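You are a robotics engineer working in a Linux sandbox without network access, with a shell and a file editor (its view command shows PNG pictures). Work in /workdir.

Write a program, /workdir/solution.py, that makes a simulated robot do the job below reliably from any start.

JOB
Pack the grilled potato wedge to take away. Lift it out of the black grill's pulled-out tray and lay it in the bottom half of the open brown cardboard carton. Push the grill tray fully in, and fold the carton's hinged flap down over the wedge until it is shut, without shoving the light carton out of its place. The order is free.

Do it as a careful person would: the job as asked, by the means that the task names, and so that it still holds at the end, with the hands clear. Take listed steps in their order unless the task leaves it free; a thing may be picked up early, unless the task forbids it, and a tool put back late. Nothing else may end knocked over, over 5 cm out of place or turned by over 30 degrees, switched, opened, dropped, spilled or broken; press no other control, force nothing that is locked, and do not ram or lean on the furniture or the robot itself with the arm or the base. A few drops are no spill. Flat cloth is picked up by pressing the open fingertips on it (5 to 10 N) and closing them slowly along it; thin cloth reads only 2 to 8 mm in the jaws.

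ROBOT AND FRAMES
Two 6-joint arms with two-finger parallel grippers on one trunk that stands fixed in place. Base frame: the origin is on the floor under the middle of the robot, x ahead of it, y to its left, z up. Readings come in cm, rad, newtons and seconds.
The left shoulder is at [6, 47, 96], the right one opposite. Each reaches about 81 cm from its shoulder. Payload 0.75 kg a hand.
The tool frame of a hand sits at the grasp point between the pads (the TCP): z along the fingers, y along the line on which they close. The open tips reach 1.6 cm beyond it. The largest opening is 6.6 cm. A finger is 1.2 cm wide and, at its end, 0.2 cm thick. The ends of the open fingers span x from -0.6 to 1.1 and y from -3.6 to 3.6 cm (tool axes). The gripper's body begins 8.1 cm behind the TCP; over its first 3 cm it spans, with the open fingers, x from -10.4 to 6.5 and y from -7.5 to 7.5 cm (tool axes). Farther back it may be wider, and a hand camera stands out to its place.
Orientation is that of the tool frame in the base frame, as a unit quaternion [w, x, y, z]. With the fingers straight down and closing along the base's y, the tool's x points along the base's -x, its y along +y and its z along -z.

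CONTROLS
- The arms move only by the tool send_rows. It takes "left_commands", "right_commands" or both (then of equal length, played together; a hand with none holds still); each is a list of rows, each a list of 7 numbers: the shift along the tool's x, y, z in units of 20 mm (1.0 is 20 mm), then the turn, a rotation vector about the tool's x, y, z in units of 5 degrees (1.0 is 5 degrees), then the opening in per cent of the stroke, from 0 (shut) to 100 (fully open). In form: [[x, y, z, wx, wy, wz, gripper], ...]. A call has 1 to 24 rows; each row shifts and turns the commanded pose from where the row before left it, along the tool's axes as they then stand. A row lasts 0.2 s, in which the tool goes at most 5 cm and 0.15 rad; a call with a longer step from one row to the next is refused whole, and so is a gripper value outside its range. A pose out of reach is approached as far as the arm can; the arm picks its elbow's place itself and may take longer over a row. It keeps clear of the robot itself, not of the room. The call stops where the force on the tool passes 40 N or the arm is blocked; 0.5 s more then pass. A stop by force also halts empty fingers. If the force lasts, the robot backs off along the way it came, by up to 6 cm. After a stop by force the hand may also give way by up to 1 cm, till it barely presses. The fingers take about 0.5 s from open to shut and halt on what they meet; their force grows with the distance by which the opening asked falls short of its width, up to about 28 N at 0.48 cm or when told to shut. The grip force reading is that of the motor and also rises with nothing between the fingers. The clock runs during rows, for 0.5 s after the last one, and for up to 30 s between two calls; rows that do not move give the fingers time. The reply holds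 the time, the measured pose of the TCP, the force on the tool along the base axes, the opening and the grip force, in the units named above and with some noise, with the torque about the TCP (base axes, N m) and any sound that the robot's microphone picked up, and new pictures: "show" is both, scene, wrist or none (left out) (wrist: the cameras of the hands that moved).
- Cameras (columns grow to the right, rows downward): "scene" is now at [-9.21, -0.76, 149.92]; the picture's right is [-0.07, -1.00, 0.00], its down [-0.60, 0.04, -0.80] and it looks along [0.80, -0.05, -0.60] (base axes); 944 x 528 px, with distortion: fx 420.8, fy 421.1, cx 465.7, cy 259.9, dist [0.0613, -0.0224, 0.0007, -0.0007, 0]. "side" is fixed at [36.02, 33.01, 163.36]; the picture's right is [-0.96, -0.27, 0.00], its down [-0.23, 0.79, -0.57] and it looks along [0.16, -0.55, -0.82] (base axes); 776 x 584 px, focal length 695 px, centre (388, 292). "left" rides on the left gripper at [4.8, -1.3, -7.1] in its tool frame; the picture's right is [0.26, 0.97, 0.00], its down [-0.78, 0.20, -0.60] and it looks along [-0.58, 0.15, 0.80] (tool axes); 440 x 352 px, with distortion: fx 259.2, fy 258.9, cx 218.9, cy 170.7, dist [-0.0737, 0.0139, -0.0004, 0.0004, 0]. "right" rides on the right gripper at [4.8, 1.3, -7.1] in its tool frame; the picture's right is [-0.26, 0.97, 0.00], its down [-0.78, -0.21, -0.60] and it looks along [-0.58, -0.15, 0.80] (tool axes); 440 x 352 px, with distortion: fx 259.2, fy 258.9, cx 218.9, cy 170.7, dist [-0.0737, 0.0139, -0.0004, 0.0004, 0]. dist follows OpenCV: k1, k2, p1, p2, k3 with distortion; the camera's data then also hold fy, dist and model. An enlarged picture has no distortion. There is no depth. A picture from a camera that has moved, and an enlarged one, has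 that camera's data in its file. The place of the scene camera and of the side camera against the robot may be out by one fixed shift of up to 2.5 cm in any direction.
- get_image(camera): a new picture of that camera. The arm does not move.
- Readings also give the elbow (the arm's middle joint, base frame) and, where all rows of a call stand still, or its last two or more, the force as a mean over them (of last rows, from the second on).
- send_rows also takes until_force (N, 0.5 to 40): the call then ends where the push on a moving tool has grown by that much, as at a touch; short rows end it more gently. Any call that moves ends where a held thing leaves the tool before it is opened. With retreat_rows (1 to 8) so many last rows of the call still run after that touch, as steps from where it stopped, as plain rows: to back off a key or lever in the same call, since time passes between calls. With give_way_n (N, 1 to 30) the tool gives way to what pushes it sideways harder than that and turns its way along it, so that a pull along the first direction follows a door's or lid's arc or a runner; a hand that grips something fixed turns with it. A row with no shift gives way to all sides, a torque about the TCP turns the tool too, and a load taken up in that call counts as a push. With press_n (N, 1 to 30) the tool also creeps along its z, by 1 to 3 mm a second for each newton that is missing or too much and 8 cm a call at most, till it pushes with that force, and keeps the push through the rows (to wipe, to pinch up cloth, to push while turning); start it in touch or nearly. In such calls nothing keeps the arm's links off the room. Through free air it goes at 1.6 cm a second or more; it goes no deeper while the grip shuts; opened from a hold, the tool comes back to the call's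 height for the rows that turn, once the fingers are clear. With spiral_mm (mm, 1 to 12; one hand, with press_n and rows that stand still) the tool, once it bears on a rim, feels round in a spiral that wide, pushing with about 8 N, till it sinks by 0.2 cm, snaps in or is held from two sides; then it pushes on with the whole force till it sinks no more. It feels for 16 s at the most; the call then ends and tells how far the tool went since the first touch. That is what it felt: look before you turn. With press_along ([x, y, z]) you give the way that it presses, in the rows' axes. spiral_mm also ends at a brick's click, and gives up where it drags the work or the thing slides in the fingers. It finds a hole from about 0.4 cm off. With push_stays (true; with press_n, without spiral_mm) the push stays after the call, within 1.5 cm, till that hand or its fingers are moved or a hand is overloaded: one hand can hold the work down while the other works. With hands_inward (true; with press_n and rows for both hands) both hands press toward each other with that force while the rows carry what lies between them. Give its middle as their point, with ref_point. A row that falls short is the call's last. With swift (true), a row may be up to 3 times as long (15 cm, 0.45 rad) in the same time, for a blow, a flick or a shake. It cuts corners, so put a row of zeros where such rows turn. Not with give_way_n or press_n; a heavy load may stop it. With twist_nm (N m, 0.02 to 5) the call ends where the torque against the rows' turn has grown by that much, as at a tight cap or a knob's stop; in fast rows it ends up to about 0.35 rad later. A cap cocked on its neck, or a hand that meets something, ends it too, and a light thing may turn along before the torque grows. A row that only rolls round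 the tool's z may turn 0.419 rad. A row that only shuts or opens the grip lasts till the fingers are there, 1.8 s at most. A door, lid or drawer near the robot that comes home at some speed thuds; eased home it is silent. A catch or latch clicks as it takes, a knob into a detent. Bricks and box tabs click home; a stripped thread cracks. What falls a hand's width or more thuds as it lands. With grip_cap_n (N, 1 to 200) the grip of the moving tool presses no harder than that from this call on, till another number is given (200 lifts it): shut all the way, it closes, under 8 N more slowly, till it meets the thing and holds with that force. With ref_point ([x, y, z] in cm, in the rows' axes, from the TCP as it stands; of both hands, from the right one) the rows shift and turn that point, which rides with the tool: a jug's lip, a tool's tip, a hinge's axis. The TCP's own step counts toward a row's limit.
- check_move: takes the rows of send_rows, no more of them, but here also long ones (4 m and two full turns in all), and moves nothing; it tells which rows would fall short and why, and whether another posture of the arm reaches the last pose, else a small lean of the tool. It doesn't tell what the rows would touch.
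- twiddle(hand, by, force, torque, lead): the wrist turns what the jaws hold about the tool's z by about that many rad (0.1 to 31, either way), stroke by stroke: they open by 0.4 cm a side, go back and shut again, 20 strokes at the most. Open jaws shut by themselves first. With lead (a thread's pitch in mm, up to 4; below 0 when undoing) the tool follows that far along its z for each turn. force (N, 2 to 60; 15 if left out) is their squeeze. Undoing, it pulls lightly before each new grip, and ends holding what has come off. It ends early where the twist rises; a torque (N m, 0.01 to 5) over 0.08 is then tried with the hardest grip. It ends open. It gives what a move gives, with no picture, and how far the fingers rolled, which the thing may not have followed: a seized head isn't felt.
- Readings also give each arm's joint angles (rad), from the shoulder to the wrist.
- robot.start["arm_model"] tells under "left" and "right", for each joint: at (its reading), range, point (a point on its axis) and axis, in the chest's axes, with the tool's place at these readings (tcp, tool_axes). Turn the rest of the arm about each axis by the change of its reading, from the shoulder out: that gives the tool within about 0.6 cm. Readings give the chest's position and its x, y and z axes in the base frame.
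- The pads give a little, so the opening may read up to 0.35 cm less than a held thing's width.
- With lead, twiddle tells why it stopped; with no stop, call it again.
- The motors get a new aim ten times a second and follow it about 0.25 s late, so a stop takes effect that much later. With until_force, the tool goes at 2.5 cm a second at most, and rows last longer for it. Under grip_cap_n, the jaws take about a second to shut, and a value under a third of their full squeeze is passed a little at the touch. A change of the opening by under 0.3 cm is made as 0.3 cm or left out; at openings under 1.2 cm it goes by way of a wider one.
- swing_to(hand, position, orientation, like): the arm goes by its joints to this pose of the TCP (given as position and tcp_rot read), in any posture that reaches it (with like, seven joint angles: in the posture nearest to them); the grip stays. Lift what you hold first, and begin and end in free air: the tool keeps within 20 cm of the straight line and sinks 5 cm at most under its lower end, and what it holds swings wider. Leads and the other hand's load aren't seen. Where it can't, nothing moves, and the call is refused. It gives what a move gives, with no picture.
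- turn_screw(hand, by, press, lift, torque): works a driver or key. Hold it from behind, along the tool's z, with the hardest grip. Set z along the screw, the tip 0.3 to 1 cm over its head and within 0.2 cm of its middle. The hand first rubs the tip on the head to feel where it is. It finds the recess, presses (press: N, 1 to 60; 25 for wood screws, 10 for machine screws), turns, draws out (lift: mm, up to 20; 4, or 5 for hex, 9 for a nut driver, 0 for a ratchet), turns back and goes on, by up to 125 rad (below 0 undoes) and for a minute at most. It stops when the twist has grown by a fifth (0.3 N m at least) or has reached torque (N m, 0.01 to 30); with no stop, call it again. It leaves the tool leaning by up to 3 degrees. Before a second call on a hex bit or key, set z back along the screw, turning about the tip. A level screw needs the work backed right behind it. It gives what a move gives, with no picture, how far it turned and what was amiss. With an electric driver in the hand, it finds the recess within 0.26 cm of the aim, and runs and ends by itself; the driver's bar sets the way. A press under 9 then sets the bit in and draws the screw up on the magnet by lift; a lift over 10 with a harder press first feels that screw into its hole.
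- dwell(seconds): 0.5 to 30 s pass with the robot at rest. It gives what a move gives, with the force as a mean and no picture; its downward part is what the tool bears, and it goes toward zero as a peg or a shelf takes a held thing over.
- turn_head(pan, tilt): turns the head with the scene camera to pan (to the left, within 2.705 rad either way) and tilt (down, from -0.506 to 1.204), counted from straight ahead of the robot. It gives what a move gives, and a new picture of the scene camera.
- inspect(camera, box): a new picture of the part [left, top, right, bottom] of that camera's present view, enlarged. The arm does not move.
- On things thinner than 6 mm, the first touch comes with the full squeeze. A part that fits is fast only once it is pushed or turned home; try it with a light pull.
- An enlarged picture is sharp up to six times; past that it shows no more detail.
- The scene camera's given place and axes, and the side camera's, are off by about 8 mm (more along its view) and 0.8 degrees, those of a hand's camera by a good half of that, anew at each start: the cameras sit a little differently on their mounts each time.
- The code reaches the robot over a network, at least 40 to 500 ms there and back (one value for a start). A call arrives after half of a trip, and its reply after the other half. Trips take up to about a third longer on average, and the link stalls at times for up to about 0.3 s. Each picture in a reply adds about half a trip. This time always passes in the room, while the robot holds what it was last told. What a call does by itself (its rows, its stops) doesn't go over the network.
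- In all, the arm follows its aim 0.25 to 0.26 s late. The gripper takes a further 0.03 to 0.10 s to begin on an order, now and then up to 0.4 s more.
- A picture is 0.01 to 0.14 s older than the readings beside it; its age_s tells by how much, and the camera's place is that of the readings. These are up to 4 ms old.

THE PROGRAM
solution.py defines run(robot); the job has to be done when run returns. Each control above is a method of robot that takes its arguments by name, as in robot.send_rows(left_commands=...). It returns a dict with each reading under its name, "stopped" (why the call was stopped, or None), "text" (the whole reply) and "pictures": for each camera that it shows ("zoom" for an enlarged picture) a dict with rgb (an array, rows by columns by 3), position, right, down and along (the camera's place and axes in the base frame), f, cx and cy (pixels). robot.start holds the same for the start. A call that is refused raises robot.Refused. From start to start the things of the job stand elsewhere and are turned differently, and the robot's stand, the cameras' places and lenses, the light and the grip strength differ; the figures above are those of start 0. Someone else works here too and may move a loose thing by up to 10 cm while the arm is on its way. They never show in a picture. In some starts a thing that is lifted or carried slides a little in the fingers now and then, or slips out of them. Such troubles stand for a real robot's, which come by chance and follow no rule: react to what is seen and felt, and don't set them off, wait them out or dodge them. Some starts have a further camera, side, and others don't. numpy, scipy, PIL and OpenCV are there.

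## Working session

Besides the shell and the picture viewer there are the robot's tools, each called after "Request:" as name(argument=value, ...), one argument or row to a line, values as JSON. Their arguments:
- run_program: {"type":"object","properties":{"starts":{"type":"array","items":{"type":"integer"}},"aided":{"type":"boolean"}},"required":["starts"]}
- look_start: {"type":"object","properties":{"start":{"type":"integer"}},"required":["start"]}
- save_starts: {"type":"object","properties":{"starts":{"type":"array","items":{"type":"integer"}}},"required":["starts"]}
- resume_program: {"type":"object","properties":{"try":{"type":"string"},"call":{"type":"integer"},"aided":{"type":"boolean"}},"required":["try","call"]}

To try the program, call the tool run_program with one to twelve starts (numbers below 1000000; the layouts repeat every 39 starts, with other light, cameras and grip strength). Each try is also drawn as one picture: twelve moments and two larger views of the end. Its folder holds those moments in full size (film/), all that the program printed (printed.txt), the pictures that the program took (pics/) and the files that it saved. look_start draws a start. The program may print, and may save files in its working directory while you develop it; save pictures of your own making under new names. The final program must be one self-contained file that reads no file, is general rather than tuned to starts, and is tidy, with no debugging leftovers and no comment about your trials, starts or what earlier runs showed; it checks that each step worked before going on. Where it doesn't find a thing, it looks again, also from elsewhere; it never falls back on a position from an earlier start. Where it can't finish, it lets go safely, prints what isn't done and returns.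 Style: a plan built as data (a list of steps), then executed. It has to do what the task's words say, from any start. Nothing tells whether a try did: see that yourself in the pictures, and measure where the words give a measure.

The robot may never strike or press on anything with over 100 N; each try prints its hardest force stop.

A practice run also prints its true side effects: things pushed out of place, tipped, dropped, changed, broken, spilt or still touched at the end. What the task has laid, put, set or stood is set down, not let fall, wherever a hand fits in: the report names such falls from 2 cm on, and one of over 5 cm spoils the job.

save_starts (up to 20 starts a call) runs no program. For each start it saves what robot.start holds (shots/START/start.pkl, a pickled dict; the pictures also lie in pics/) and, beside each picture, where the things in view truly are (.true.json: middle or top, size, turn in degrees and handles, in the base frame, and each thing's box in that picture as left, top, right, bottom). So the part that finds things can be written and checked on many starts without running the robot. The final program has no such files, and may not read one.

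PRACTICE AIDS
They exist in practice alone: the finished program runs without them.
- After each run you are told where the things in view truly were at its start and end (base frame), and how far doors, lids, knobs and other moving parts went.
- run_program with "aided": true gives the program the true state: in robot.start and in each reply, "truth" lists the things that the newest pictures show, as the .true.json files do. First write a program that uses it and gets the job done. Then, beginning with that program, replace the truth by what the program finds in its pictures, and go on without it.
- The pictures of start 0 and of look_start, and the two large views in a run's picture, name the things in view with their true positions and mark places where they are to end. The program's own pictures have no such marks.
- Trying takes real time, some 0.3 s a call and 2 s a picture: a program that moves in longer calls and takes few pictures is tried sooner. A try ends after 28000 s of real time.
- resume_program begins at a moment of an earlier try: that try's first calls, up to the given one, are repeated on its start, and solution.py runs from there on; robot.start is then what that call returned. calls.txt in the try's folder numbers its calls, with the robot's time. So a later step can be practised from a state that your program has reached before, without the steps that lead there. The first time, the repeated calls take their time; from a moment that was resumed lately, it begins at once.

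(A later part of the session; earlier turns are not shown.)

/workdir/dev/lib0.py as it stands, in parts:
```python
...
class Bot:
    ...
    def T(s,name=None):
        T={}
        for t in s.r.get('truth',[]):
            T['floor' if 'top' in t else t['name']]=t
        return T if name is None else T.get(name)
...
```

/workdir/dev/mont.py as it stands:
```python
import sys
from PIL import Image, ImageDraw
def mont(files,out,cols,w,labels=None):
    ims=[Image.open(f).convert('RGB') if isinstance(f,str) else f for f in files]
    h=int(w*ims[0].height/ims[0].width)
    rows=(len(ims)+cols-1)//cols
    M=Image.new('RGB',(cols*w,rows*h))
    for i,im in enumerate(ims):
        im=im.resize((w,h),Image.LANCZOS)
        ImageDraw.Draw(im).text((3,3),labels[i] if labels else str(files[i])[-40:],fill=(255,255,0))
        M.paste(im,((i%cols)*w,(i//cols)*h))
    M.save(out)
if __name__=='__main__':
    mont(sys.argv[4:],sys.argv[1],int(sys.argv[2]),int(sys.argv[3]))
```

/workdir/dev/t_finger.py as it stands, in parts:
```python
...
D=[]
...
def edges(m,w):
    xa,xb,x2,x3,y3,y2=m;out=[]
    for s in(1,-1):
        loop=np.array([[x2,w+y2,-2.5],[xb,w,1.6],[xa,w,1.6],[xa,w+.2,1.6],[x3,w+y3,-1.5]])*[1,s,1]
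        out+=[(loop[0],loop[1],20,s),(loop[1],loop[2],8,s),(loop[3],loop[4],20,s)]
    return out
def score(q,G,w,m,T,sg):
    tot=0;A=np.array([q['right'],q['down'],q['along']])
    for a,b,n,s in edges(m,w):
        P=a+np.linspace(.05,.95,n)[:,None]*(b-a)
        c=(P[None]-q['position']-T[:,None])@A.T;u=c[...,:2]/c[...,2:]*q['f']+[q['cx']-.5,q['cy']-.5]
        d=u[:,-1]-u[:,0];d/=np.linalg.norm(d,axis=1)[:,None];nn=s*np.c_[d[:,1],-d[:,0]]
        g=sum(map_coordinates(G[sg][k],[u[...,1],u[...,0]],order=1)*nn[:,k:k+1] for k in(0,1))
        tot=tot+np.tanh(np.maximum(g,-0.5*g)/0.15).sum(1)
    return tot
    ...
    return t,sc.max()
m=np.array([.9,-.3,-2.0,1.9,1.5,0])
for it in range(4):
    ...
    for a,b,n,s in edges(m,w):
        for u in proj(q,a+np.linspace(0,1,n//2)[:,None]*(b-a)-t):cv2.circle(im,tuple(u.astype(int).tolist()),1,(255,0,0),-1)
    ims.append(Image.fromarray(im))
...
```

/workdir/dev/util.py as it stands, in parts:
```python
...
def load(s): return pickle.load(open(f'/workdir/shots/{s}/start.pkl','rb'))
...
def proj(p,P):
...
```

View /workdir/dev/m1.png

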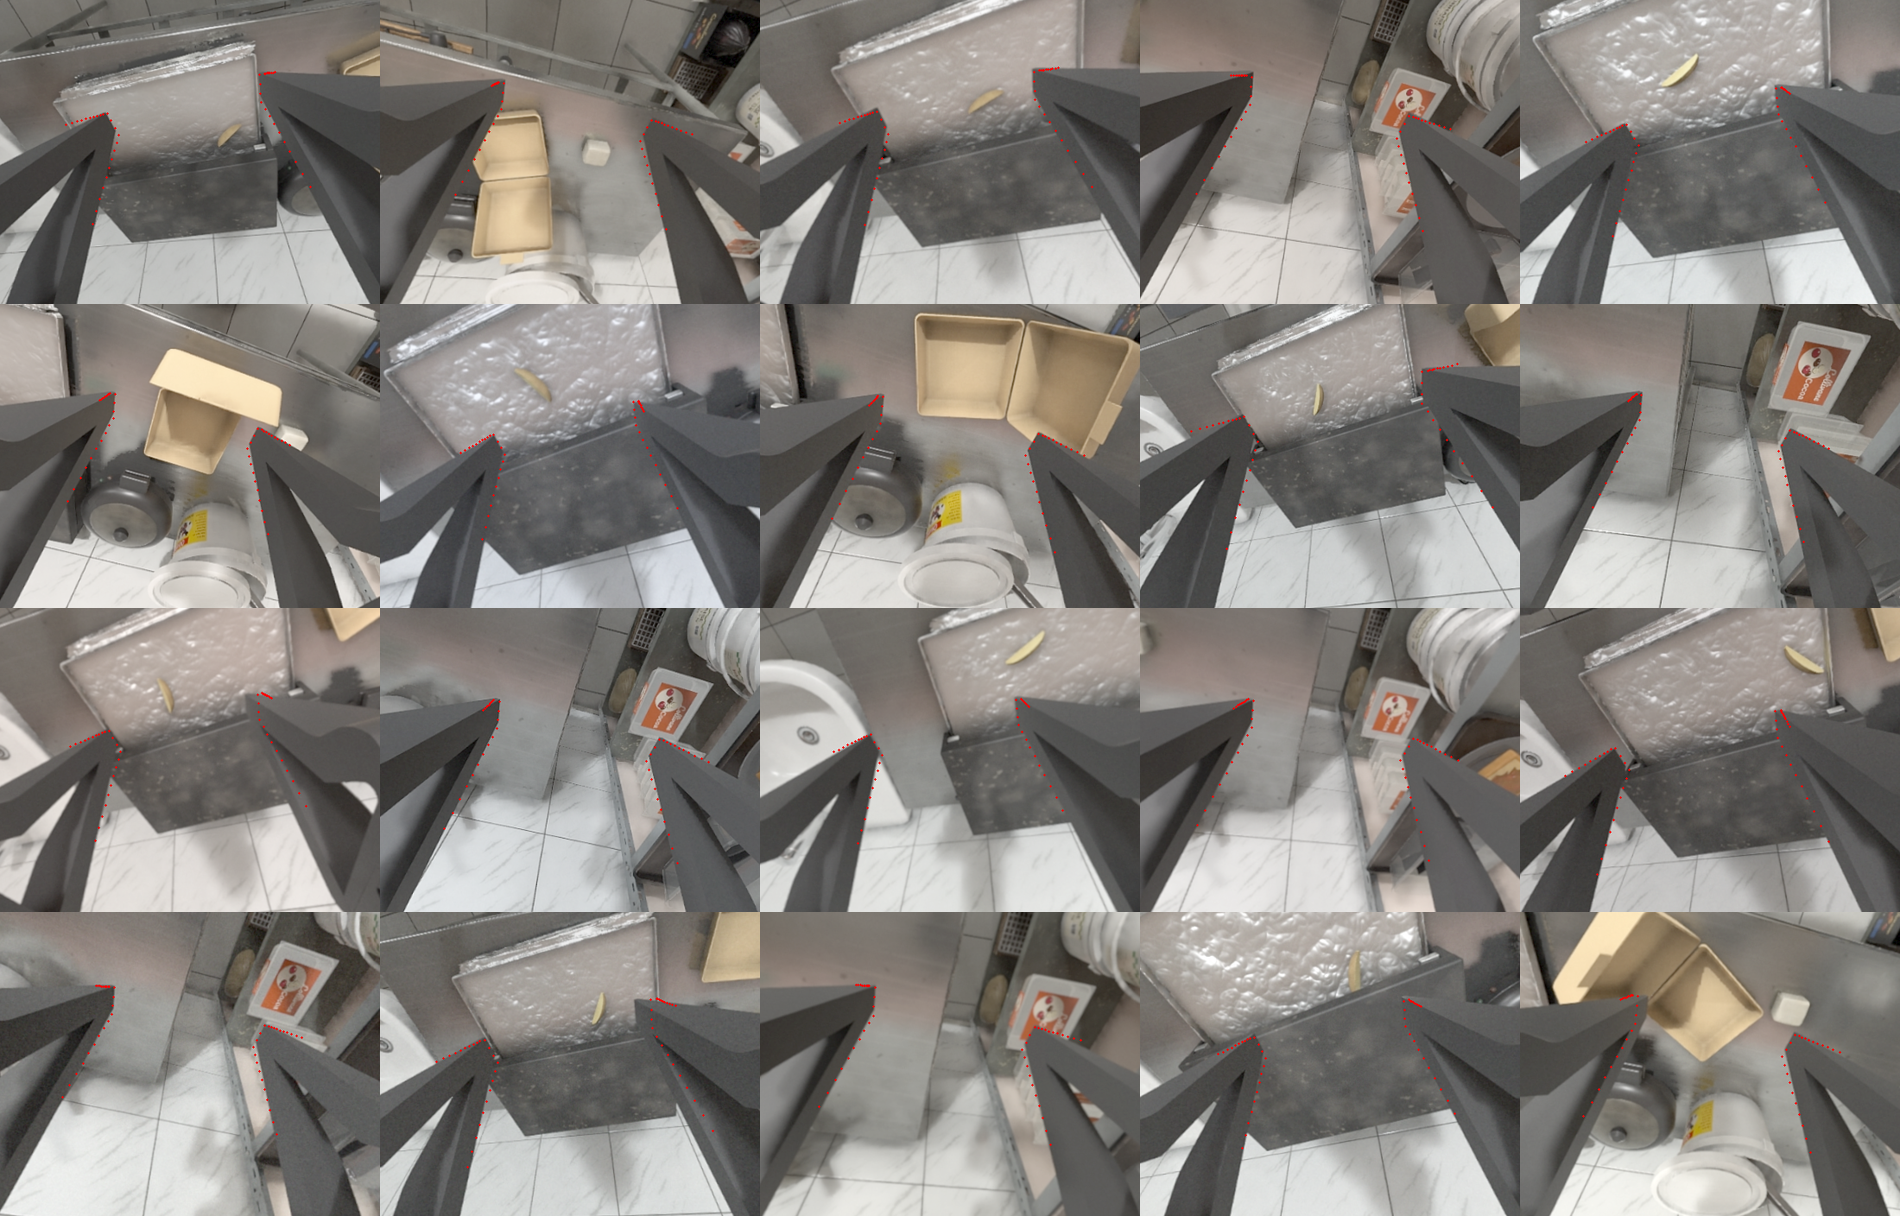

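```bash
cd /workdir/dev; python3 - <<'E'
import re
s=open('t_finger.py').read()
s=s.replace("""        P=a+np.linspace(.05,.95,n)[:,None]*(b-a)
        c=(P[None]-q['position']-T[:,None])@A.T;u=c[...,:2]/c[...,2:]*q['f']+[q['cx']-.5,q['cy']-.5]
        d=u[:,-1]-u[:,0];d/=np.linalg.norm(d,axis=1)[:,None];nn=s*np.c_[d[:,1],-d[:,0]]
""","""        u,d=line(q,a,b,n,T);nn=s*np.c_[d[:,1],-d[:,0]]
""")
s=s.replace("def score(","""def line(q,a,b,n,T):
    A=np.array([q['right'],q['down'],q['along']])
    c=(np.array([a,b])[None]-q['position']-T[:,None])@A.T;u=c[...,:2]/c[...,2:]*q['f']+[q['cx']-.5,q['cy']-.5]
    d=u[:,1]-u[:,0];L=np.linalg.norm(d,axis=1)[:,None];d/=L
    return u[:,:1]+np.linspace(.05,.95,n)[:,None]*(d*(L if n==8 else 110))[:,None],d
def score(""")
s=s.replace("(loop[0],loop[1],20,s),","(loop[1],loop[0],20,-s),")
s=s.replace("m=np.array([.9,-.3,-2.0,1.9,1.5,0])","D0=D;D=D[1::2]+D[0::2][:0];m=np.array([.9,-.3,-1.3,1.7,1.5,0.3])")
s=s.replace("for u in proj(q,a+np.linspace(0,1,n//2)[:,None]*(b-a)-t):","for u in line(q,a,b,n,t[None])[0][0][::2]:")
s=s.replace("[:20]:","[:8]:").replace("5,380","4,440")
open('t_finger.py','w').write(s)
E
python3 t_finger.py
```

```text
[ 0.9 -0.3 -1.3  1.7  1.5  0.3] [ 0.08 -0.09  0.25] [0.34 0.24 0.44] [71. 77. 79. 68. 83. 74. 71. 71. 74. 61. 87. 72. 69. 74. 79. 70. 68. 67. 74. 75.]
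[ 0.9  -0.3  -1.5   1.62  1.59  0.39] [ 0.05 -0.09  0.26] [0.34 0.23 0.44] [75. 81. 82. 71. 86. 77. 75. 75. 77. 56. 90. 75. 74. 77. 83. 74. 71. 70. 76. 77.]
[ 0.9  -0.3  -1.54  1.59  1.6   0.41] [ 0.04 -0.1   0.21] [0.34 0.25 0.44] [77. 84. 84. 72. 88. 80. 76. 77. 79. 63. 91. 77. 77. 79. 86. 76. 73. 71. 77. 79.]
[ 0.9  -0.3  -1.47  1.56  1.65  0.38] [ 0.03 -0.09  0.21] [0.34 0.23 0.44] [79. 83. 85. 72. 89. 81. 77. 78. 80. 58. 92. 77. 78. 80. 87. 77. 74. 72. 78. 79.]
```

View /workdir/dev/m1.png

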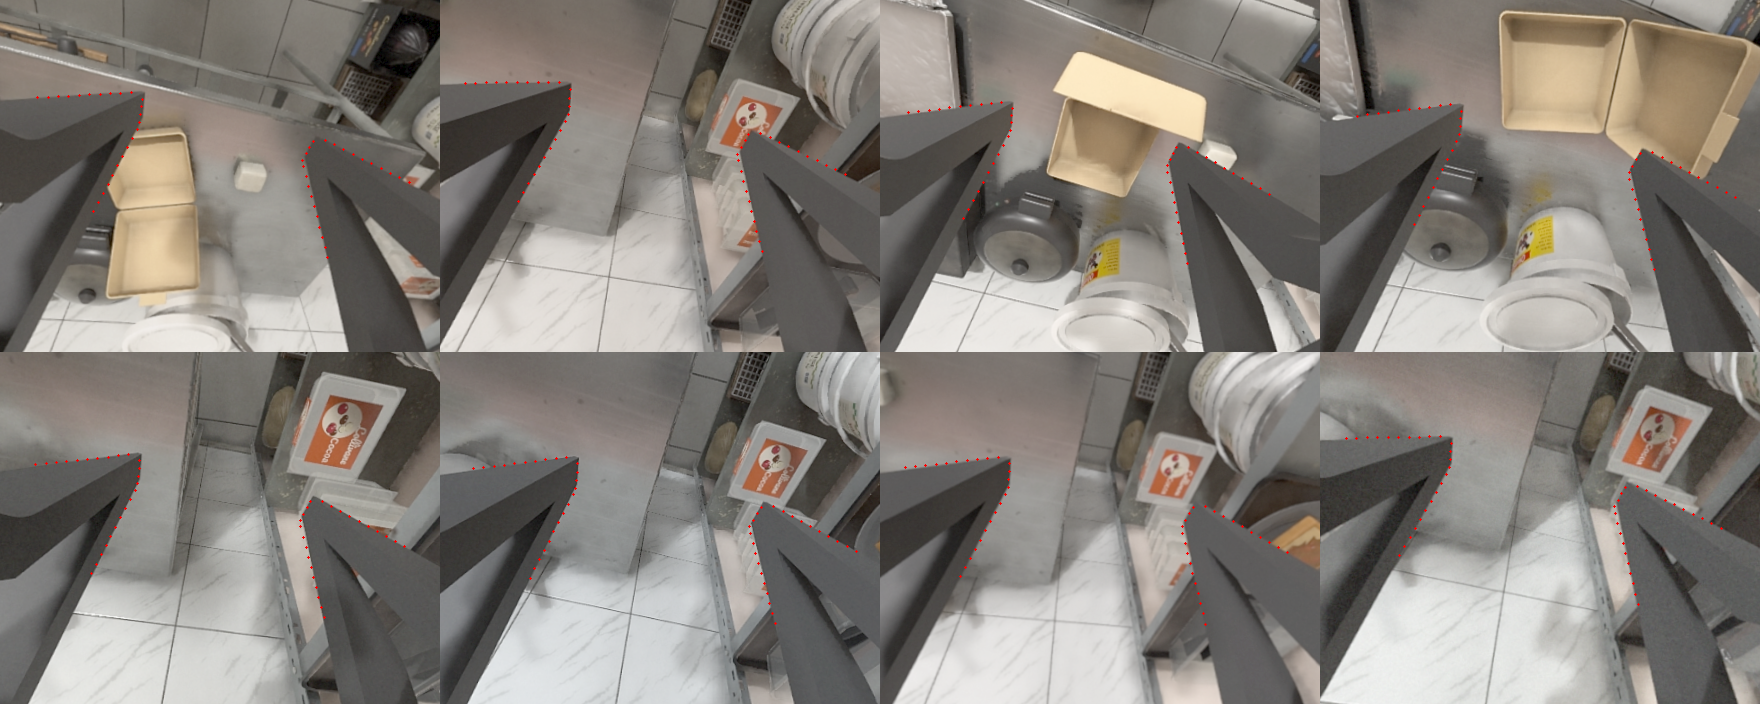

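```bash
mkdir -p /workdir/src; cd /workdir/src; cat > a_base.py <<'E'
"""Pack a potato wedge: lay it in the carton, push the grill tray in, fold the flap shut.

Lengths are in cm and angles in rad. The world is the base frame as the scene camera sees it; each
arm learns how its own readings differ from that. A hand pose is six numbers: the place of the TCP,
the yaw of the tool's -x, and the lean of the fingers (a horizontal vector as long as the angle).
"""
import itertools
from dataclasses import dataclass, replace
from typing import Callable

import cv2
import numpy as np
from scipy.ndimage import map_coordinates
from scipy.optimize import least_squares
from scipy.spatial.transform import Rotation

X, Y, Z = np.eye(3)
FINGERS_DOWN = np.diag([-1.0, 1.0, -1.0])


class Setback(Exception):
    """A step did not go as planned; the message says what was seen or felt."""


# ---------------------------------------------------------------------------------------- geometry

def turn(vector):
    """Rotation matrices from rotation vectors."""
    vector = np.asarray(vector, float)
    return Rotation.from_rotvec(vector.reshape(-1, 3)).as_matrix().reshape(vector.shape + (3,))


def about(axis, angle):
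    return turn(np.asarray(angle, float)[..., None] * axis)


def wrap(angle):
    return (angle + np.pi) % (2 * np.pi) - np.pi


def heading(yaw):
    return np.stack([np.cos(yaw), np.sin(yaw), np.zeros_like(yaw)], -1)


def bearing(vector):
    return np.arctan2(vector[..., 1], vector[..., 0])


def length(vector):
    return np.linalg.norm(vector, axis=-1)


def choices(*options):
    """Every combination of the options, as one array for each of them."""
    return np.array(list(itertools.product(*options)), float).T


def frames(poses):
    """The tool's axes, as columns, for hand poses."""
    lean = np.stack([poses[..., 5], -poses[..., 4], np.zeros_like(poses[..., 4])], -1)
    return turn(lean) @ about(Z, poses[..., 3]) @ FINGERS_DOWN


def pose_of(place, frame):
    fingers = frame[:, 2]
    across = max(length(fingers[:2]), 1e-9)
    lean = fingers[:2] / across * np.arctan2(across, -fingers[2])
    upright = turn([lean[1], -lean[0], 0]).T @ frame
    return np.r_[place, bearing(-upright[:, 0]), lean]


def poses_at(place, yaw, pitch, roll, point):
    """Poses that put a point of the tool at a place; pitch leans along the yaw, roll across it."""
    lean = pitch[:, None] * heading(yaw) + roll[:, None] * heading(yaw + np.pi / 2)
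    poses = np.c_[np.broadcast_to(place, lean.shape), yaw, lean[:, :2]]
    poses[:, :3] -= frames(poses) @ point
    return poses


def shifted(poses, by):
    by = np.asarray(by, float)
    return poses + np.concatenate([by, np.zeros_like(by)], -1)


def between(start, end, step, swing=0.1):
    """Poses from just after start up to end, at most step and swing apart."""
    gap = end - start
    count = int(max(length(gap[:3]) / step, length(gap[3:]) / swing)) + 1
    return start + np.arange(1, count + 1)[:, None] / count * gap


@dataclass(frozen=True)
class Box:
    """Something to keep the hand away from. Fingers may touch a box that is ground."""
    centre: np.ndarray
    axes: np.ndarray
    half: np.ndarray
    margin: float
    ground: bool = False

    @classmethod
    def spanning(cls, origin, axes, low, high, margin, ground=False):
        low, high = np.array(low, float), np.array(high, float)
        return cls(origin + axes @ (low + high) / 2, axes, np.abs(high - low) / 2, margin, ground)

    def distance(self, points):
        excess = np.abs((points - self.centre) @ self.axes) - self.half
        return length(np.maximum(excess, 0)) + np.minimum(excess.max(-1), 0)


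# -------------------------------------------------------------------------------------- the things

@dataclass(frozen=True)
class Carton:
    """A clamshell of two tapered halves. Yaw points from the hinge to the front wall."""
    base: np.ndarray
    yaw: float
    flap: float

    FLOOR, RIM, HEIGHT, CORNER = 5.5, 6.5, 3.6, 0.7
    HINGE, FLAP_MIDDLE, FLAP_TOP, FLAP_DEPTH = 6.62, 6.7, 5.65, 3.45
    TAB_HALF, TAB_START, TAB_END = 1.85, 12.9, 14.4
    THICKNESS = 0.25

    @property
    def axes(self):
        return about(Z, self.yaw)

    @property
    def hinge(self):
        return self.base + self.axes @ [-self.HINGE, 0, self.HEIGHT]

    @property
    def flap_axes(self):
        """Columns: away from the hinge, along the hinge, out of the flap's top."""
        return self.axes @ about(Y, -self.flap)

    @property
    def middle(self):
        return (self.base + self.hinge + self.flap_axes @ [self.FLAP_MIDDLE, 0, self.FLAP_DEPTH]) / 2

    @classmethod
    def rounded_square(cls, half, height):
        arc = heading(np.linspace(0, np.pi / 2, 4)) * cls.CORNER + [half - cls.CORNER, half - cls.CORNER, height]
        return np.concatenate([arc * [a, b, 1] for a in (1, -1) for b in (1, -1)])

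    def hulls(self):
        """Corner points of the bottom half, the flap and its tab."""
        bottom = np.r_[self.rounded_square(self.FLOOR, 0), self.rounded_square(self.RIM, self.HEIGHT)]
        flap = np.r_[self.rounded_square(self.RIM, 0), self.rounded_square(self.FLAP_TOP, self.FLAP_DEPTH)]
        tab = choices((self.TAB_START, self.TAB_END), (-self.TAB_HALF, self.TAB_HALF), (0.1, 0.25)).T
        hinge, flap_axes = self.hinge, self.flap_axes
        return [self.base + bottom @ self.axes.T,
                hinge + (flap + self.FLAP_MIDDLE * X) @ flap_axes.T,
                hinge + tab @ flap_axes.T]

    @classmethod
    def walls(cls, origin, axes, lower, upper, height, margin):
        slant = np.arctan2(upper - lower, height)
        half = np.array([0.1, max(lower, upper) - 0.3, np.hypot(upper - lower, height) / 2])
        sides = [axes @ about(Z, quarter * np.pi / 2) for quarter in range(4)]
        return [Box(origin + side @ [(lower + upper) / 2, 0, height / 2], side @ about(Y, slant), half, margin)
                for side in sides]

    def bottom_boxes(self, margin=1.8):
        return self.walls(self.base, self.axes, self.FLOOR, self.RIM, self.HEIGHT, margin)

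    def flap_boxes(self, margin=2.2):
        """The flap's top, its tab and its four walls."""
        axes, top = self.flap_axes, self.FLAP_TOP
        centre = self.hinge + axes[:, 0] * self.FLAP_MIDDLE
        return [Box.spanning(centre, axes, (-top, -top, self.FLAP_DEPTH - 0.2), (top, top, self.FLAP_DEPTH), margin),
                Box.spanning(self.hinge, axes, (self.TAB_START, -self.TAB_HALF, 0),
                             (self.TAB_END, self.TAB_HALF, 0.3), margin),
                *self.walls(centre, axes, self.RIM, top, self.FLAP_DEPTH, margin)]

    def boxes(self):
        return self.bottom_boxes() + self.flap_boxes()

    def adjusted(self, change):
        return Carton(self.base + change[:3], self.yaw + change[3], self.flap + change[4])

    def differs(self, other):
        """How far, roughly, any part lies from the same part of the other."""
        return max(length(a - b).max() for a, b in zip(self.hulls(), other.hulls()))


@dataclass(frozen=True)
class Grill:
    """Front is the foot of the middle of its front face, yaw points inward, out is the tray's travel."""
    front: np.ndarray
    yaw: float
    out: float = 0.0

    HALF_WIDTH, DEPTH, HEIGHT, SLOT = 19.8, 24.7, 9.2, 6.2
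    RUNNER = (0.1, 17.55, 5.0)
    TRAY_HALF, TRAY_FLOOR, TRAY_RIM, TRAY_WALL, TRAY_LIP = 18.0, 2.0, 3.4, 1.7, 2.9

    @property
    def axes(self):
        return about(Z, self.yaw)

    def local(self, point):
        return (point - self.front) @ self.axes

    def at(self, inward, left, up):
        return self.front + self.axes @ [inward, left, up]

    def box(self, low, high, margin, ground=False):
        return Box.spanning(self.front, self.axes, low, high, margin, ground)

    def body_boxes(self):
        """The housing round its slot, and the row of appliances on its left."""
        wide, half = self.HALF_WIDTH, self.TRAY_HALF
        return [self.box((0, -wide, self.SLOT), (self.DEPTH, wide, self.HEIGHT), 1.8),
                self.box((0, half, 0), (self.DEPTH, wide, self.HEIGHT), 1.5),
                self.box((0, -half, 0), (self.DEPTH, -wide, self.HEIGHT), 1.5),
                self.box((1, wide, 0), (self.DEPTH, wide + 21, self.HEIGHT), 1.5),
                self.box((10, wide + 20, 0), (self.DEPTH + 6, wide + 48, 24), 2.0)]

    def tray_boxes(self):
        half, wall, rim = self.TRAY_HALF, -self.out - self.TRAY_WALL, self.TRAY_RIM
        return [self.box((wall, -half, 0), (5, half, self.TRAY_FLOOR), 1.5, ground=True),
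                self.box((wall, half - 0.4, 0), (0, half + 0.2, rim), 0.8),
                self.box((wall, 0.4 - half, 0), (0, -half - 0.2, rim), 0.8),
                self.box((-self.out - self.TRAY_LIP, -half, 0), (wall + 0.4, half, rim), 0.8)]

    def in_tray(self, point):
        inward, left, _ = self.local(point)
        return -self.out - self.TRAY_WALL < inward < 4 and abs(left) < self.TRAY_HALF


@dataclass(frozen=True)
class Wedge:
    """Foot is the point on its support under its middle; seen is how much of its length showed."""
    foot: np.ndarray
    yaw: float
    seen: float

    LENGTH, HALF_HEIGHT = 6.8, 0.7
E
cat > b_vision.py <<'E'


# ------------------------------------------------------------------------------------------ vision

TAN = 0.24


class Picture:
    """A picture without distortion or colour cast, with its camera."""

    def __init__(self, data):
        rgb = data["rgb"]
        self.focal = data["f"]
        self.centre = np.array([data["cx"], data["cy"]]) - 0.5
        self.origin = np.array(data["position"], float)
        self.axes = np.array([data["right"], data["down"], data["along"]], float).T
        if data.get("dist") is not None:
            ideal = np.array([[self.focal, 0, self.centre[0]], [0, self.focal, self.centre[1]], [0, 0, 1]])
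            lens = ideal.copy()
            lens[1, 1] = data["fy"]
            rgb = cv2.undistort(rgb, lens, np.array(data["dist"], float), None, ideal)
        self.rgb = rgb
        samples = rgb[::3, ::3].reshape(-1, 3).astype(np.float32)
        samples = samples[(samples.max(1) < 245) & (samples.min(1) > 25)]
        cast = np.log(samples / samples[:, 1:2])
        grey = cast[np.abs(cast[:, 0] - cast[:, 2]) < 0.3]
        gain = np.exp(-np.median(grey, axis=0)) if len(grey) else np.ones(3, np.float32)
        image = cv2.GaussianBlur(rgb * gain, (0, 0), 0.7)
        self.light = image[..., :2].mean(2)
        self.yellow = self.light - image[..., 2]
        self.tan = self.yellow / (self.light + 20)
        self.hidden = np.zeros(rgb.shape[:2], bool)

    def project(self, points):
        local = (points - self.origin) @ self.axes
        return self.centre + self.focal * local[..., :2] / np.maximum(local[..., 2:], 0.5)

    def cast(self, pixels, height):
        """Where the rays through these pixels meet a level plane."""
        flat = (np.asarray(pixels, float) - self.centre) / self.focal
        rays = np.concatenate([flat, np.ones_like(flat[..., :1])], -1) @ self.axes.T
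        return self.origin + rays * (height - self.origin[2]) / np.minimum(rays[..., 2:], -1e-3)

    def scale(self, point):
        """Pixels to a cm at this point."""
        return self.focal / ((point - self.origin) @ self.axes[:, 2])

    def cover(self, hulls):
        mask = np.zeros(self.hidden.shape, np.uint8)
        for hull in hulls:
            cv2.fillConvexPoly(mask, cv2.convexHull(self.project(hull).round().astype(np.int32)), 1)
        return mask > 0

    def hide(self, hulls):
        """Marks the dark pixels that parts of the robot may account for."""
        dull = cv2.dilate(np.uint8((self.tan < 0.12) & (self.light < 100)), np.ones((7, 7), np.uint8))
        self.hidden |= self.cover(hulls) & (dull > 0)


def sample(image, pixels, outside=np.nan):
    return map_coordinates(image, [pixels[..., 1], pixels[..., 0]], order=1, cval=outside)


def climb(score, start, reaches, count):
    """Maximises a score of many candidates at once on ever finer grids round the best so far."""
    best = np.array(start, float)
    for stage, reach in enumerate(reaches):
        grid = best + choices(*[np.linspace(-r, r, count if r else 1) for r in reach]).T
        values = score(grid, stage)
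        best = grid[values.argmax()]
    return best, values.max()


def finger_offset(picture, half_opening):
    """How far a hand camera sits from its stated place, from the outline of the open fingers.

    The picture's camera is given in the tool frame. Returns the offset and a quality from 0 to 1.
    """
    outline = np.array([[-1.47, 0.38, -2.5], [-0.3, 0, 1.6], [0.9, 0, 1.6], [0.9, 0.2, 1.6], [1.56, 1.65, -1.5]])
    edges = [(side, (outline[[i, i + 1]] + half_opening * Y) * [1, side, 1], count)
             for side in (1, -1) for i, count in ((0, 20), (1, 8), (3, 16))]
    shade = np.log(picture.light + 15)
    blurred = [cv2.GaussianBlur(shade, (0, 0), blur) for blur in (3, 3, 1, 1)]

    def contrast(offsets, stage):
        steps = []
        for side, ends, count in edges:
            start, end = np.moveaxis(picture.project(ends - offsets[:, None]), 1, 0)
            pixels = start[:, None] + np.linspace(0.05, 0.95, count)[:, None] * (end - start)[:, None]
            outward = side * (end - start)[:, None, ::-1] * [1, -1] / length(end - start)[:, None, None]
            reach = outward * (3 if stage < 2 else 1.2)
            steps.append(sample(blurred[stage], pixels + reach) - sample(blurred[stage], pixels - reach))
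        return np.tanh(np.nan_to_num(np.concatenate(steps, 1)) / 0.3).mean(1)

    return climb(contrast, np.zeros(3), [[reach] * 3 for reach in (1.5, 0.4, 0.2, 0.06)], 11)


def silhouette(pixel_sets, spacing=4):
    """Points on the outer outline of overlapping convex shapes: two corners, a share and a normal each."""
    orders = [cv2.convexHull(np.float32(pixels), returnPoints=False)[:, 0] for pixels in pixel_sets]
    rings = [np.float32(pixels[order]) for pixels, order in zip(pixel_sets, orders)]
    found, first = [], 0
    for pixels, order, ring in zip(pixel_sets, orders, rings):
        for i, j in zip(order, np.roll(order, -1)):
            edge = pixels[j] - pixels[i]
            count = min(round(length(edge) / spacing), 150)
            normal = edge[::-1] * [1, -1] / max(length(edge), 1e-9)
            normal *= np.sign(normal @ (pixels[i] - pixels.mean(0)))
            for share in (np.arange(count) + 0.5) / max(count, 1):
                point = tuple(map(float, pixels[i] + share * edge))
                if all(cv2.pointPolygonTest(other, point, True) < -2 for other in rings if other is not ring):
                    found.append((first + i, first + j, share, *normal))
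        first += len(pixels)
    found = np.array(found).reshape(-1, 5)
    return found[:, 0].astype(int), found[:, 1].astype(int), found[:, 2:3], found[:, 3:]


def tan_edges(picture, pixels, normals, reach):
    """The edge of something tan that lies nearest along each normal, and a weight for it."""
    steps = np.arange(-reach - 3, reach + 3.01, 0.5)
    lines = pixels[:, None] + steps[:, None] * normals[:, None]
    tan, yellow, steps = sample(picture.tan, lines), sample(picture.yellow, lines), steps[6:-6]
    drop = np.nan_to_num(yellow[:, 4:-8] - yellow[:, 8:-4])
    inside, outside = np.nan_to_num(tan[:, :-12]), np.nan_to_num(tan[:, 12:], nan=9)
    visible = sample(np.float32(picture.hidden), lines[:, 6:-6], 1) < 0.5
    merit = drop * ((inside > TAN) & (outside < inside + 0.03) & visible)
    merit *= np.clip((inside - outside) / 0.12, 0.05, 1) * np.exp(-0.7 * (steps / reach) ** 2)
    rows, best = np.arange(len(pixels)), merit.argmax(1)
    near = np.clip(best[:, None] + np.arange(-3, 4), 0, len(steps) - 1)
    peak = np.maximum(drop[rows[:, None], near] - 0.5 * drop[rows, best][:, None], 0) + 1e-9
    shift = (peak * steps[near]).sum(1) / peak.sum(1)
    strength = merit[rows, best]
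    return pixels + shift[:, None] * normals, np.clip(strength / 15, 0, 1) * (strength > 3)


@dataclass(frozen=True)
class CartonFit:
    """The carton as a picture shows it; twist is the error in the camera's turn."""
    carton: Carton
    twist: np.ndarray
    matched: float
    overlap: float

    @property
    def good(self):
        return self.matched > 0.4 and self.overlap > 0.8

    @property
    def merit(self):
        return self.matched + 2 * self.overlap


def twisted_hulls(carton, twist, pivot):
    return [pivot + (hull - pivot) @ turn(twist) for hull in carton.hulls()]


def fit_carton(picture, prior, start, spread, pivot):
    """Aligns the carton's outline with the picture.

    Start and spread hold eight numbers: the change in place, yaw and flap, and the camera's twist.
    """
    def corners(change):
        return [picture.project(hull) for hull in twisted_hulls(prior.adjusted(change), change[5:], pivot)]

    change, spread = np.array(start, float), np.array(spread, float)
    weights = np.zeros(1)
    for reach in (18, 12, 7, 4, 2.5, 2):
        i, j, share, normals = silhouette(corners(change))
        if len(share) < 20:
            break

        def outline(change):
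            pixels = np.concatenate(corners(change))
            return pixels[i] * (1 - share) + pixels[j] * share

        edges, weights = tan_edges(picture, outline(change), normals, reach)
        change = least_squares(
            lambda change: np.r_[((outline(change) - edges) * normals).sum(1) * weights, 1.5 * change / spread],
            change, loss="soft_l1", f_scale=max(0.5, reach / 6), x_scale=spread, max_nfev=8).x
    carton = prior.adjusted(change)
    model = picture.cover(twisted_hulls(carton, change[5:], pivot))
    size = int(3 * picture.scale(carton.base)) | 1
    around = cv2.dilate(np.uint8(model), np.ones((size, size), np.uint8)) > 0
    tan, visible = picture.tan > TAN, around & ~picture.hidden
    overlap = (model & tan & visible).sum() / max(((model | tan) & visible).sum(), 1)
    return CartonFit(carton, change[5:], np.mean(weights > 0.3), overlap)


def slide_to_match(picture, hull_sets, shrink=4):
    """For each shape: how well it covers the tan pixels at its best place, and the shift to there."""
    evidence = np.float32(np.where(picture.tan > TAN, 1, np.where(picture.hidden, 0, -1)))
    evidence = cv2.resize(evidence, None, fx=1 / shrink, fy=1 / shrink, interpolation=cv2.INTER_AREA)
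    border = max(evidence.shape) // 3
    evidence = np.pad(evidence, border, constant_values=-0.1)
    results = []
    for hulls in hull_sets:
        shape = cv2.resize(np.float32(picture.cover(hulls)), None, fx=1 / shrink, fy=1 / shrink,
                           interpolation=cv2.INTER_AREA)
        _, merit, _, corner = cv2.minMaxLoc(cv2.matchTemplate(evidence, shape, cv2.TM_CCORR))
        results.append((merit, (np.array(corner) - border) * shrink))
    return results


def search_carton(picture, base, flaps, height_spread):
    """The best fit of a carton that is turned any way and stands near base."""
    guesses = [Carton(base, yaw, flap) for yaw in np.radians(np.arange(0, 360, 10)) for flap in flaps]
    matches = slide_to_match(picture, [guess.hulls() for guess in guesses])
    fits, tried = [], []
    for k in np.argsort([-merit for merit, _ in matches]):
        guess = guesses[k]
        if any(abs(wrap(guess.yaw - other.yaw)) < 0.3 and abs(guess.flap - other.flap) < 0.3 for other in tried):
            continue
        tried.append(guess)
        middle = guess.middle
        moved = picture.cast(picture.project(middle) + matches[k][1], middle[2]) - middle
        spread = [3, 3, height_spread, 0.3, 0.3, 1e-4, 1e-4, 1e-4]
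        fits.append(fit_carton(picture, replace(guess, base=base + moved), np.zeros(8), spread, picture.origin))
        if len(fits) == 4:
            break
    return max(fits, key=lambda fit: fit.merit)


def sight_carton(picture, carton, tcp, place_spread):
    """Fits a known carton in a hand's picture, to learn the error in the hand's place and turn."""
    spins = [picture.axes[:, 2] * angle for angle in np.linspace(-0.2, 0.2, 7)]
    matches = slide_to_match(picture, [twisted_hulls(carton, spin, tcp) for spin in spins], shrink=2)
    fits = []
    for k in np.argsort([-merit for merit, _ in matches])[:2]:
        shift = matches[k][1] / picture.scale(carton.middle)
        start = np.r_[picture.axes[:, :2] @ shift, 0, 0, spins[k]]
        fits.append(fit_carton(picture, carton, start, [place_spread] * 3 + [1e-4, 1e-4] + [0.08] * 3, tcp))
    return max(fits, key=lambda fit: fit.merit)


def tan_patches(picture, mask):
    """The pixels of each connected patch of a mask, the largest first."""
    count, labels, stats, _ = cv2.connectedComponentsWithStats(np.uint8(mask))
    order = 1 + np.argsort(-stats[1:count, cv2.CC_STAT_AREA])
    return [np.argwhere(labels == k)[:, ::-1] for k in order[:12] if stats[k, cv2.CC_STAT_AREA] >= 15]


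def grill_probes(reach):
    """Points on the grill in pairs, the first of which looks lighter, with a weight for each pair."""
    wide, deep, top = Grill.HALF_WIDTH, Grill.DEPTH, Grill.HEIGHT
    pairs = []
    for left in np.linspace(-0.9, 0.9, 14) * wide:
        pairs.append(([deep + reach, left, top], [deep - reach, left, top], 0.5))
        pairs += [([0.1, left, top], [0.1 + side * 2 * reach, left, top], 0.7) for side in (1, -1)]
    for inward in np.linspace(0.05, 0.95, 10) * deep:
        pairs.append(([inward, -wide - reach, top], [inward, -wide + reach, top], 1))
    for side, shift, beside in itertools.product((1, -1), (-0.7, 0.7), (Z * (0.8 + reach), Y * (0.6 + reach))):
        runner = np.array(Grill.RUNNER) * [1, side, 1] + shift * Y
        pairs.append((runner, runner + beside * [1, np.sign(shift), 1], 2))
    lighter, darker, weights = (np.array(column, float) for column in zip(*pairs))
    return lighter, darker, weights / weights.sum()


def locate_grill(picture, table, near=None):
    """The grill as a dark slab with two light runner ends, and a quality from 0 to 1."""
    shade = np.log(picture.light + 10)

    def placed(points, options):
        feet = np.c_[options[:, :2], np.full(len(options), table)]
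        return picture.project(feet[:, None] + points @ about(Z, -options[:, 2]))

    if near is None:
        options = choices(np.arange(30, 80, 1.5), np.arange(-60, 60, 1.5), np.arange(-0.45, 0.46, 0.075)).T
        lighter, darker, _ = grill_probes(1.5)
        edge = (lighter[:, 0] > Grill.DEPTH) | (lighter[:, 1] < -Grill.HALF_WIDTH)
        slab = choices(np.linspace(2, Grill.DEPTH - 2, 4), np.linspace(-17, 17, 6), [Grill.HEIGHT]).T
        soft = cv2.GaussianBlur(shade, (0, 0), 2)
        merit = np.concatenate([
            np.minimum(sample(soft, placed(lighter[edge], part), 0) - sample(soft, placed(darker[edge], part), 9),
                       0.7).mean(1) - 3 * sample(soft, placed(slab, part), 9).std(1)
            for part in np.array_split(options, 16)])
        start = options[merit.argmax()]
    else:
        start = np.r_[near.front[:2], near.yaw]
    scale = picture.scale(np.r_[start[:2], table])
    stages = [(grill_probes(reach), cv2.GaussianBlur(shade, (0, 0), reach * scale / 2)) for reach in (1, 0.5, 0.3)]

    def contrast(options, stage):
        (lighter, darker, weights), image = stages[stage]
        step = sample(image, placed(lighter, options)) - sample(image, placed(darker, options))
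        return np.tanh(np.nan_to_num(step) / 0.3) @ weights

    (x, y, yaw), quality = climb(contrast, start, [(3, 3, 0.12), (0.9, 0.9, 0.035), (0.4, 0.4, 0.015)], 11)
    return Grill(np.array([x, y, table]), yaw), quality


def tray_travel(picture, grill):
    """How far the tray is out, from the glints on its front rim, and how clearly they stand out."""
    travels = np.arange(-2, 21, 0.1)
    travel, left = choices(travels, np.linspace(-15, 15, 61))
    points = grill.front + np.c_[-travel - Grill.TRAY_WALL, left, 0 * left + Grill.TRAY_RIM] @ grill.axes.T
    pixels = picture.project(points)
    strip = sample(np.log(picture.light + 10), pixels).reshape(len(travels), -1)
    clear = sample(np.float32(picture.hidden | (picture.tan > TAN)), pixels, 1).reshape(strip.shape) < 0.5
    ripple = np.nan_to_num(np.abs(strip[2:] - strip[:-2])) * clear[1:-1]
    profile = np.convolve(ripple.sum(1) / np.maximum(clear[1:-1].sum(1), 20), np.hanning(31) / 15, "same")
    return travels[1 + profile.argmax()], profile.max()


def measure_wedge(picture, pixels, support):
    """The wedge that these pixels show if it lies on this support, else None."""
    points = picture.cast(pixels, support + Wedge.HALF_HEIGHT)[:, :2]
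    _, directions = np.linalg.eigh(np.cov(points.T))
    low, high = np.percentile(points @ directions, [0.5, 99.5], axis=0)
    width, span = high - low
    if not (3 < span < 9 and 0.9 < width < 3.8 and span > 1.4 * width):
        return None
    middle = directions @ [points.mean(0) @ directions[:, 0], (low[1] + high[1]) / 2]
    return Wedge(np.r_[middle, support], bearing(directions[:, 1]), span)
E
cat > /workdir/dev/t_vis.py <<'E'
import sys,pickle,time;sys.path.insert(0,'/workdir/dev')
exec(open('/workdir/src/a_base.py').read()+open('/workdir/src/b_vision.py').read())
np.set_printoptions(precision=2,suppress=True,linewidth=190)
for s in range(10):
    L=pickle.load(open(f'/workdir/runs/006_start{s}/log.pkl','rb'));D={t:r for t,r in L}
    T={('floor' if 'top' in t else t['name']):t for t in D['head']['truth']}
    full=Picture(D['head']['pictures']['scene']);pic=Picture(D['carton']['pictures']['zoom']);gp=Picture(D['grill']['pictures']['zoom'])
    t0=time.time()
    px=tan_patches(full,full.tan>TAN);base=full.cast(px[0].mean(0),85)-5*Z
    fit=search_carton(pic,base,np.radians([70,110,150]),3);c=fit.carton;t1=time.time()
    off=c.base-np.array(T['floor']['top'])+.2*Z
    g0,q0=locate_grill(full,c.base[2]);g,q=locate_grill(gp,c.base[2],g0);t2=time.time()
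    gt=np.array(T['grill tray']['centre'])+[21.3-12.4,1.2-0.87,-2.2]
    out,qq=tray_travel(gp,g)
    print(s,[len(p) for p in px[:4]],'off',off,np.degrees(wrap(c.yaw-np.radians(T['floor']['yaw']-90))).round(1),np.degrees(c.flap).round(1),round(fit.matched,2),round(fit.overlap,2),'| grill',g0.front-off-gt,g.front-off-gt,np.degrees(g.yaw).round(1),round(q0,2),round(q,2),'tray',round(out,1),round(qq,2),'t',round(t1-t0,1),round(t2-t1,1))
    for p in tan_patches(gp,(gp.tan>0.2)&~gp.cover(c.hulls())):
        w=measure_wedge(gp,p,c.base[2]+2)
        if w:print('     wedge',w.foot-off-T['potato wedge']['centre'],(np.degrees(wrap(2*(w.yaw-np.radians(T['potato wedge']['yaw']))))/2).round(1),w.seen.round(1),len(p),*[np.median(a[p[:,1],p[:,0]]).round(2) for a in(gp.tan,gp.yellow,gp.light)])
E
python3 /workdir/dev/t_vis.py
```

```text
0 [7325, 1393, 1124, 264] off [-0.18 -1.09 -2.72] 0.1 110.3 0.76 0.93 | grill [-0.36  0.22  0.  ] [-0.38  0.22  0.  ] 3.7 0.69 0.83 tray 18.5 0.21 t 1.3 0.5
     wedge [-0.72  0.23 -0.7 ] -0.1 6.9 959 0.33 56.98 150.98
1 [4214, 1516, 783, 555] off [0.97 0.72 0.62] 0.3 109.8 0.99 0.97 | grill [-0.63  0.71  0.  ] [-0.73  0.93  0.  ] 3.4 0.63 0.74 tray 18.4 0.21 t 1.3 0.3
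     wedge [-0.73  0.56 -0.7 ] 1.3 6.7 1150 0.34 55.78 147.29
2 [4192, 1402, 507, 252] off [ 1.24  1.26 -0.15] -0.1 110.9 0.96 0.95 | grill [-0.16  0.17  0.  ] [-0.18  0.17  0.  ] 4.0 0.72 0.86 tray 18.3 0.21 t 0.9 0.3
     wedge [-0.59  0.32 -0.7 ] 1.9 6.8 1160 0.3 66.93 201.36
3 [6402, 1245, 440, 336] off [ 1.98  1.49 -1.31] 0.5 110.1 0.77 0.95 | grill [ 0.5  -0.04  0.  ] [0.38 0.06 0.  ] 4.8 0.69 0.84 tray 18.1 0.2 t 0.9 0.3
     wedge [ 0.18  0.21 -0.7 ] 0.1 6.6 1154 0.33 47.3 123.78
4 [3911, 1279, 401, 255] off [ 0.48  3.11 -1.02] 0.7 110.4 0.96 0.96 | grill [-0.14  0.82  0.  ] [-0.24  1.04  0.  ] 4.1 0.59 0.71 tray 17.6 0.21 t 0.9 0.3
     wedge [-0.4  0.7 -0.7] -0.6 6.8 991 0.33 40.33 105.16
5 [7070, 1769, 616, 330] off [ 0.46 -1.03  0.16] -0.4 110.3 0.73 0.96 | grill [-0.14 -0.06  0.  ] [-0.16 -0.06  0.  ] 4.0 0.76 0.85 tray 18.3 0.21 t 0.8 0.3
     wedge [-0.5   0.27 -0.7 ] -1.0 6.8 938 0.33 40.74 106.72
     wedge [21.96 44.4  -0.7 ] 10.7 5.9 414 0.26 14.8 36.14
6 [4735, 999, 887, 356] off [ 1.39 -0.74 -1.84] -0.3 110.1 0.86 0.96 | grill [-0.39  0.33  0.  ] [-0.41  0.33  0.  ] 3.3 0.41 0.63 tray 18.3 0.21 t 0.9 0.3
     wedge [-0.79  0.11 -0.7 ] 0.9 6.9 1122 0.3 72.0 221.4
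     wedge [13.19 45.49 -0.7 ] 58.9 5.0 423 0.25 25.98 83.84
     wedge [26.73 43.03 -0.7 ] 72.5 6.1 415 0.27 16.47 39.03
7 [6010, 1447, 489, 393] off [-1.55 -1.57 -1.91] -0.1 110.2 0.9 0.94 | grill [-0.21 -0.16  0.  ] [-0.23 -0.06  0.  ] 4.0 0.73 0.83 tray 18.0 0.22 t 1.3 0.3
     wedge [-0.49  0.19 -0.7 ] -1.4 6.7 1493 0.31 67.78 196.06
     wedge [12.38 28.93 -0.7 ] -46.9 8.5 1293 0.27 25.58 76.56
     wedge [23.75 26.03 -0.7 ] -33.6 6.5 434 0.27 14.99 33.71
8 [7229, 1548, 538, 232] off [-2.47 -0.95 -1.41] 0.2 110.5 0.76 0.94 | grill [ 0.21 -0.36  0.  ] [ 0.19 -0.28  0.  ] 4.5 0.72 0.86 tray 18.3 0.2 t 0.8 0.4
     wedge [-0.28 -0.07 -0.7 ] -0.6 7.0 1049 0.32 48.82 130.07
     wedge [20.15 33.41 -0.7 ] 33.2 5.8 413 0.27 16.0 38.45
9 [5427, 1583, 545, 285] off [-0.49  2.04 -0.96] 0.7 109.8 0.78 0.93 | grill [-0.03  0.47  0.  ] [-0.05  0.47  0.  ] 4.3 0.7 0.85 tray 17.7 0.22 t 0.9 0.3
     wedge [-0.41  0.59 -0.7 ] -0.3 6.7 998 0.31 41.94 111.87
```

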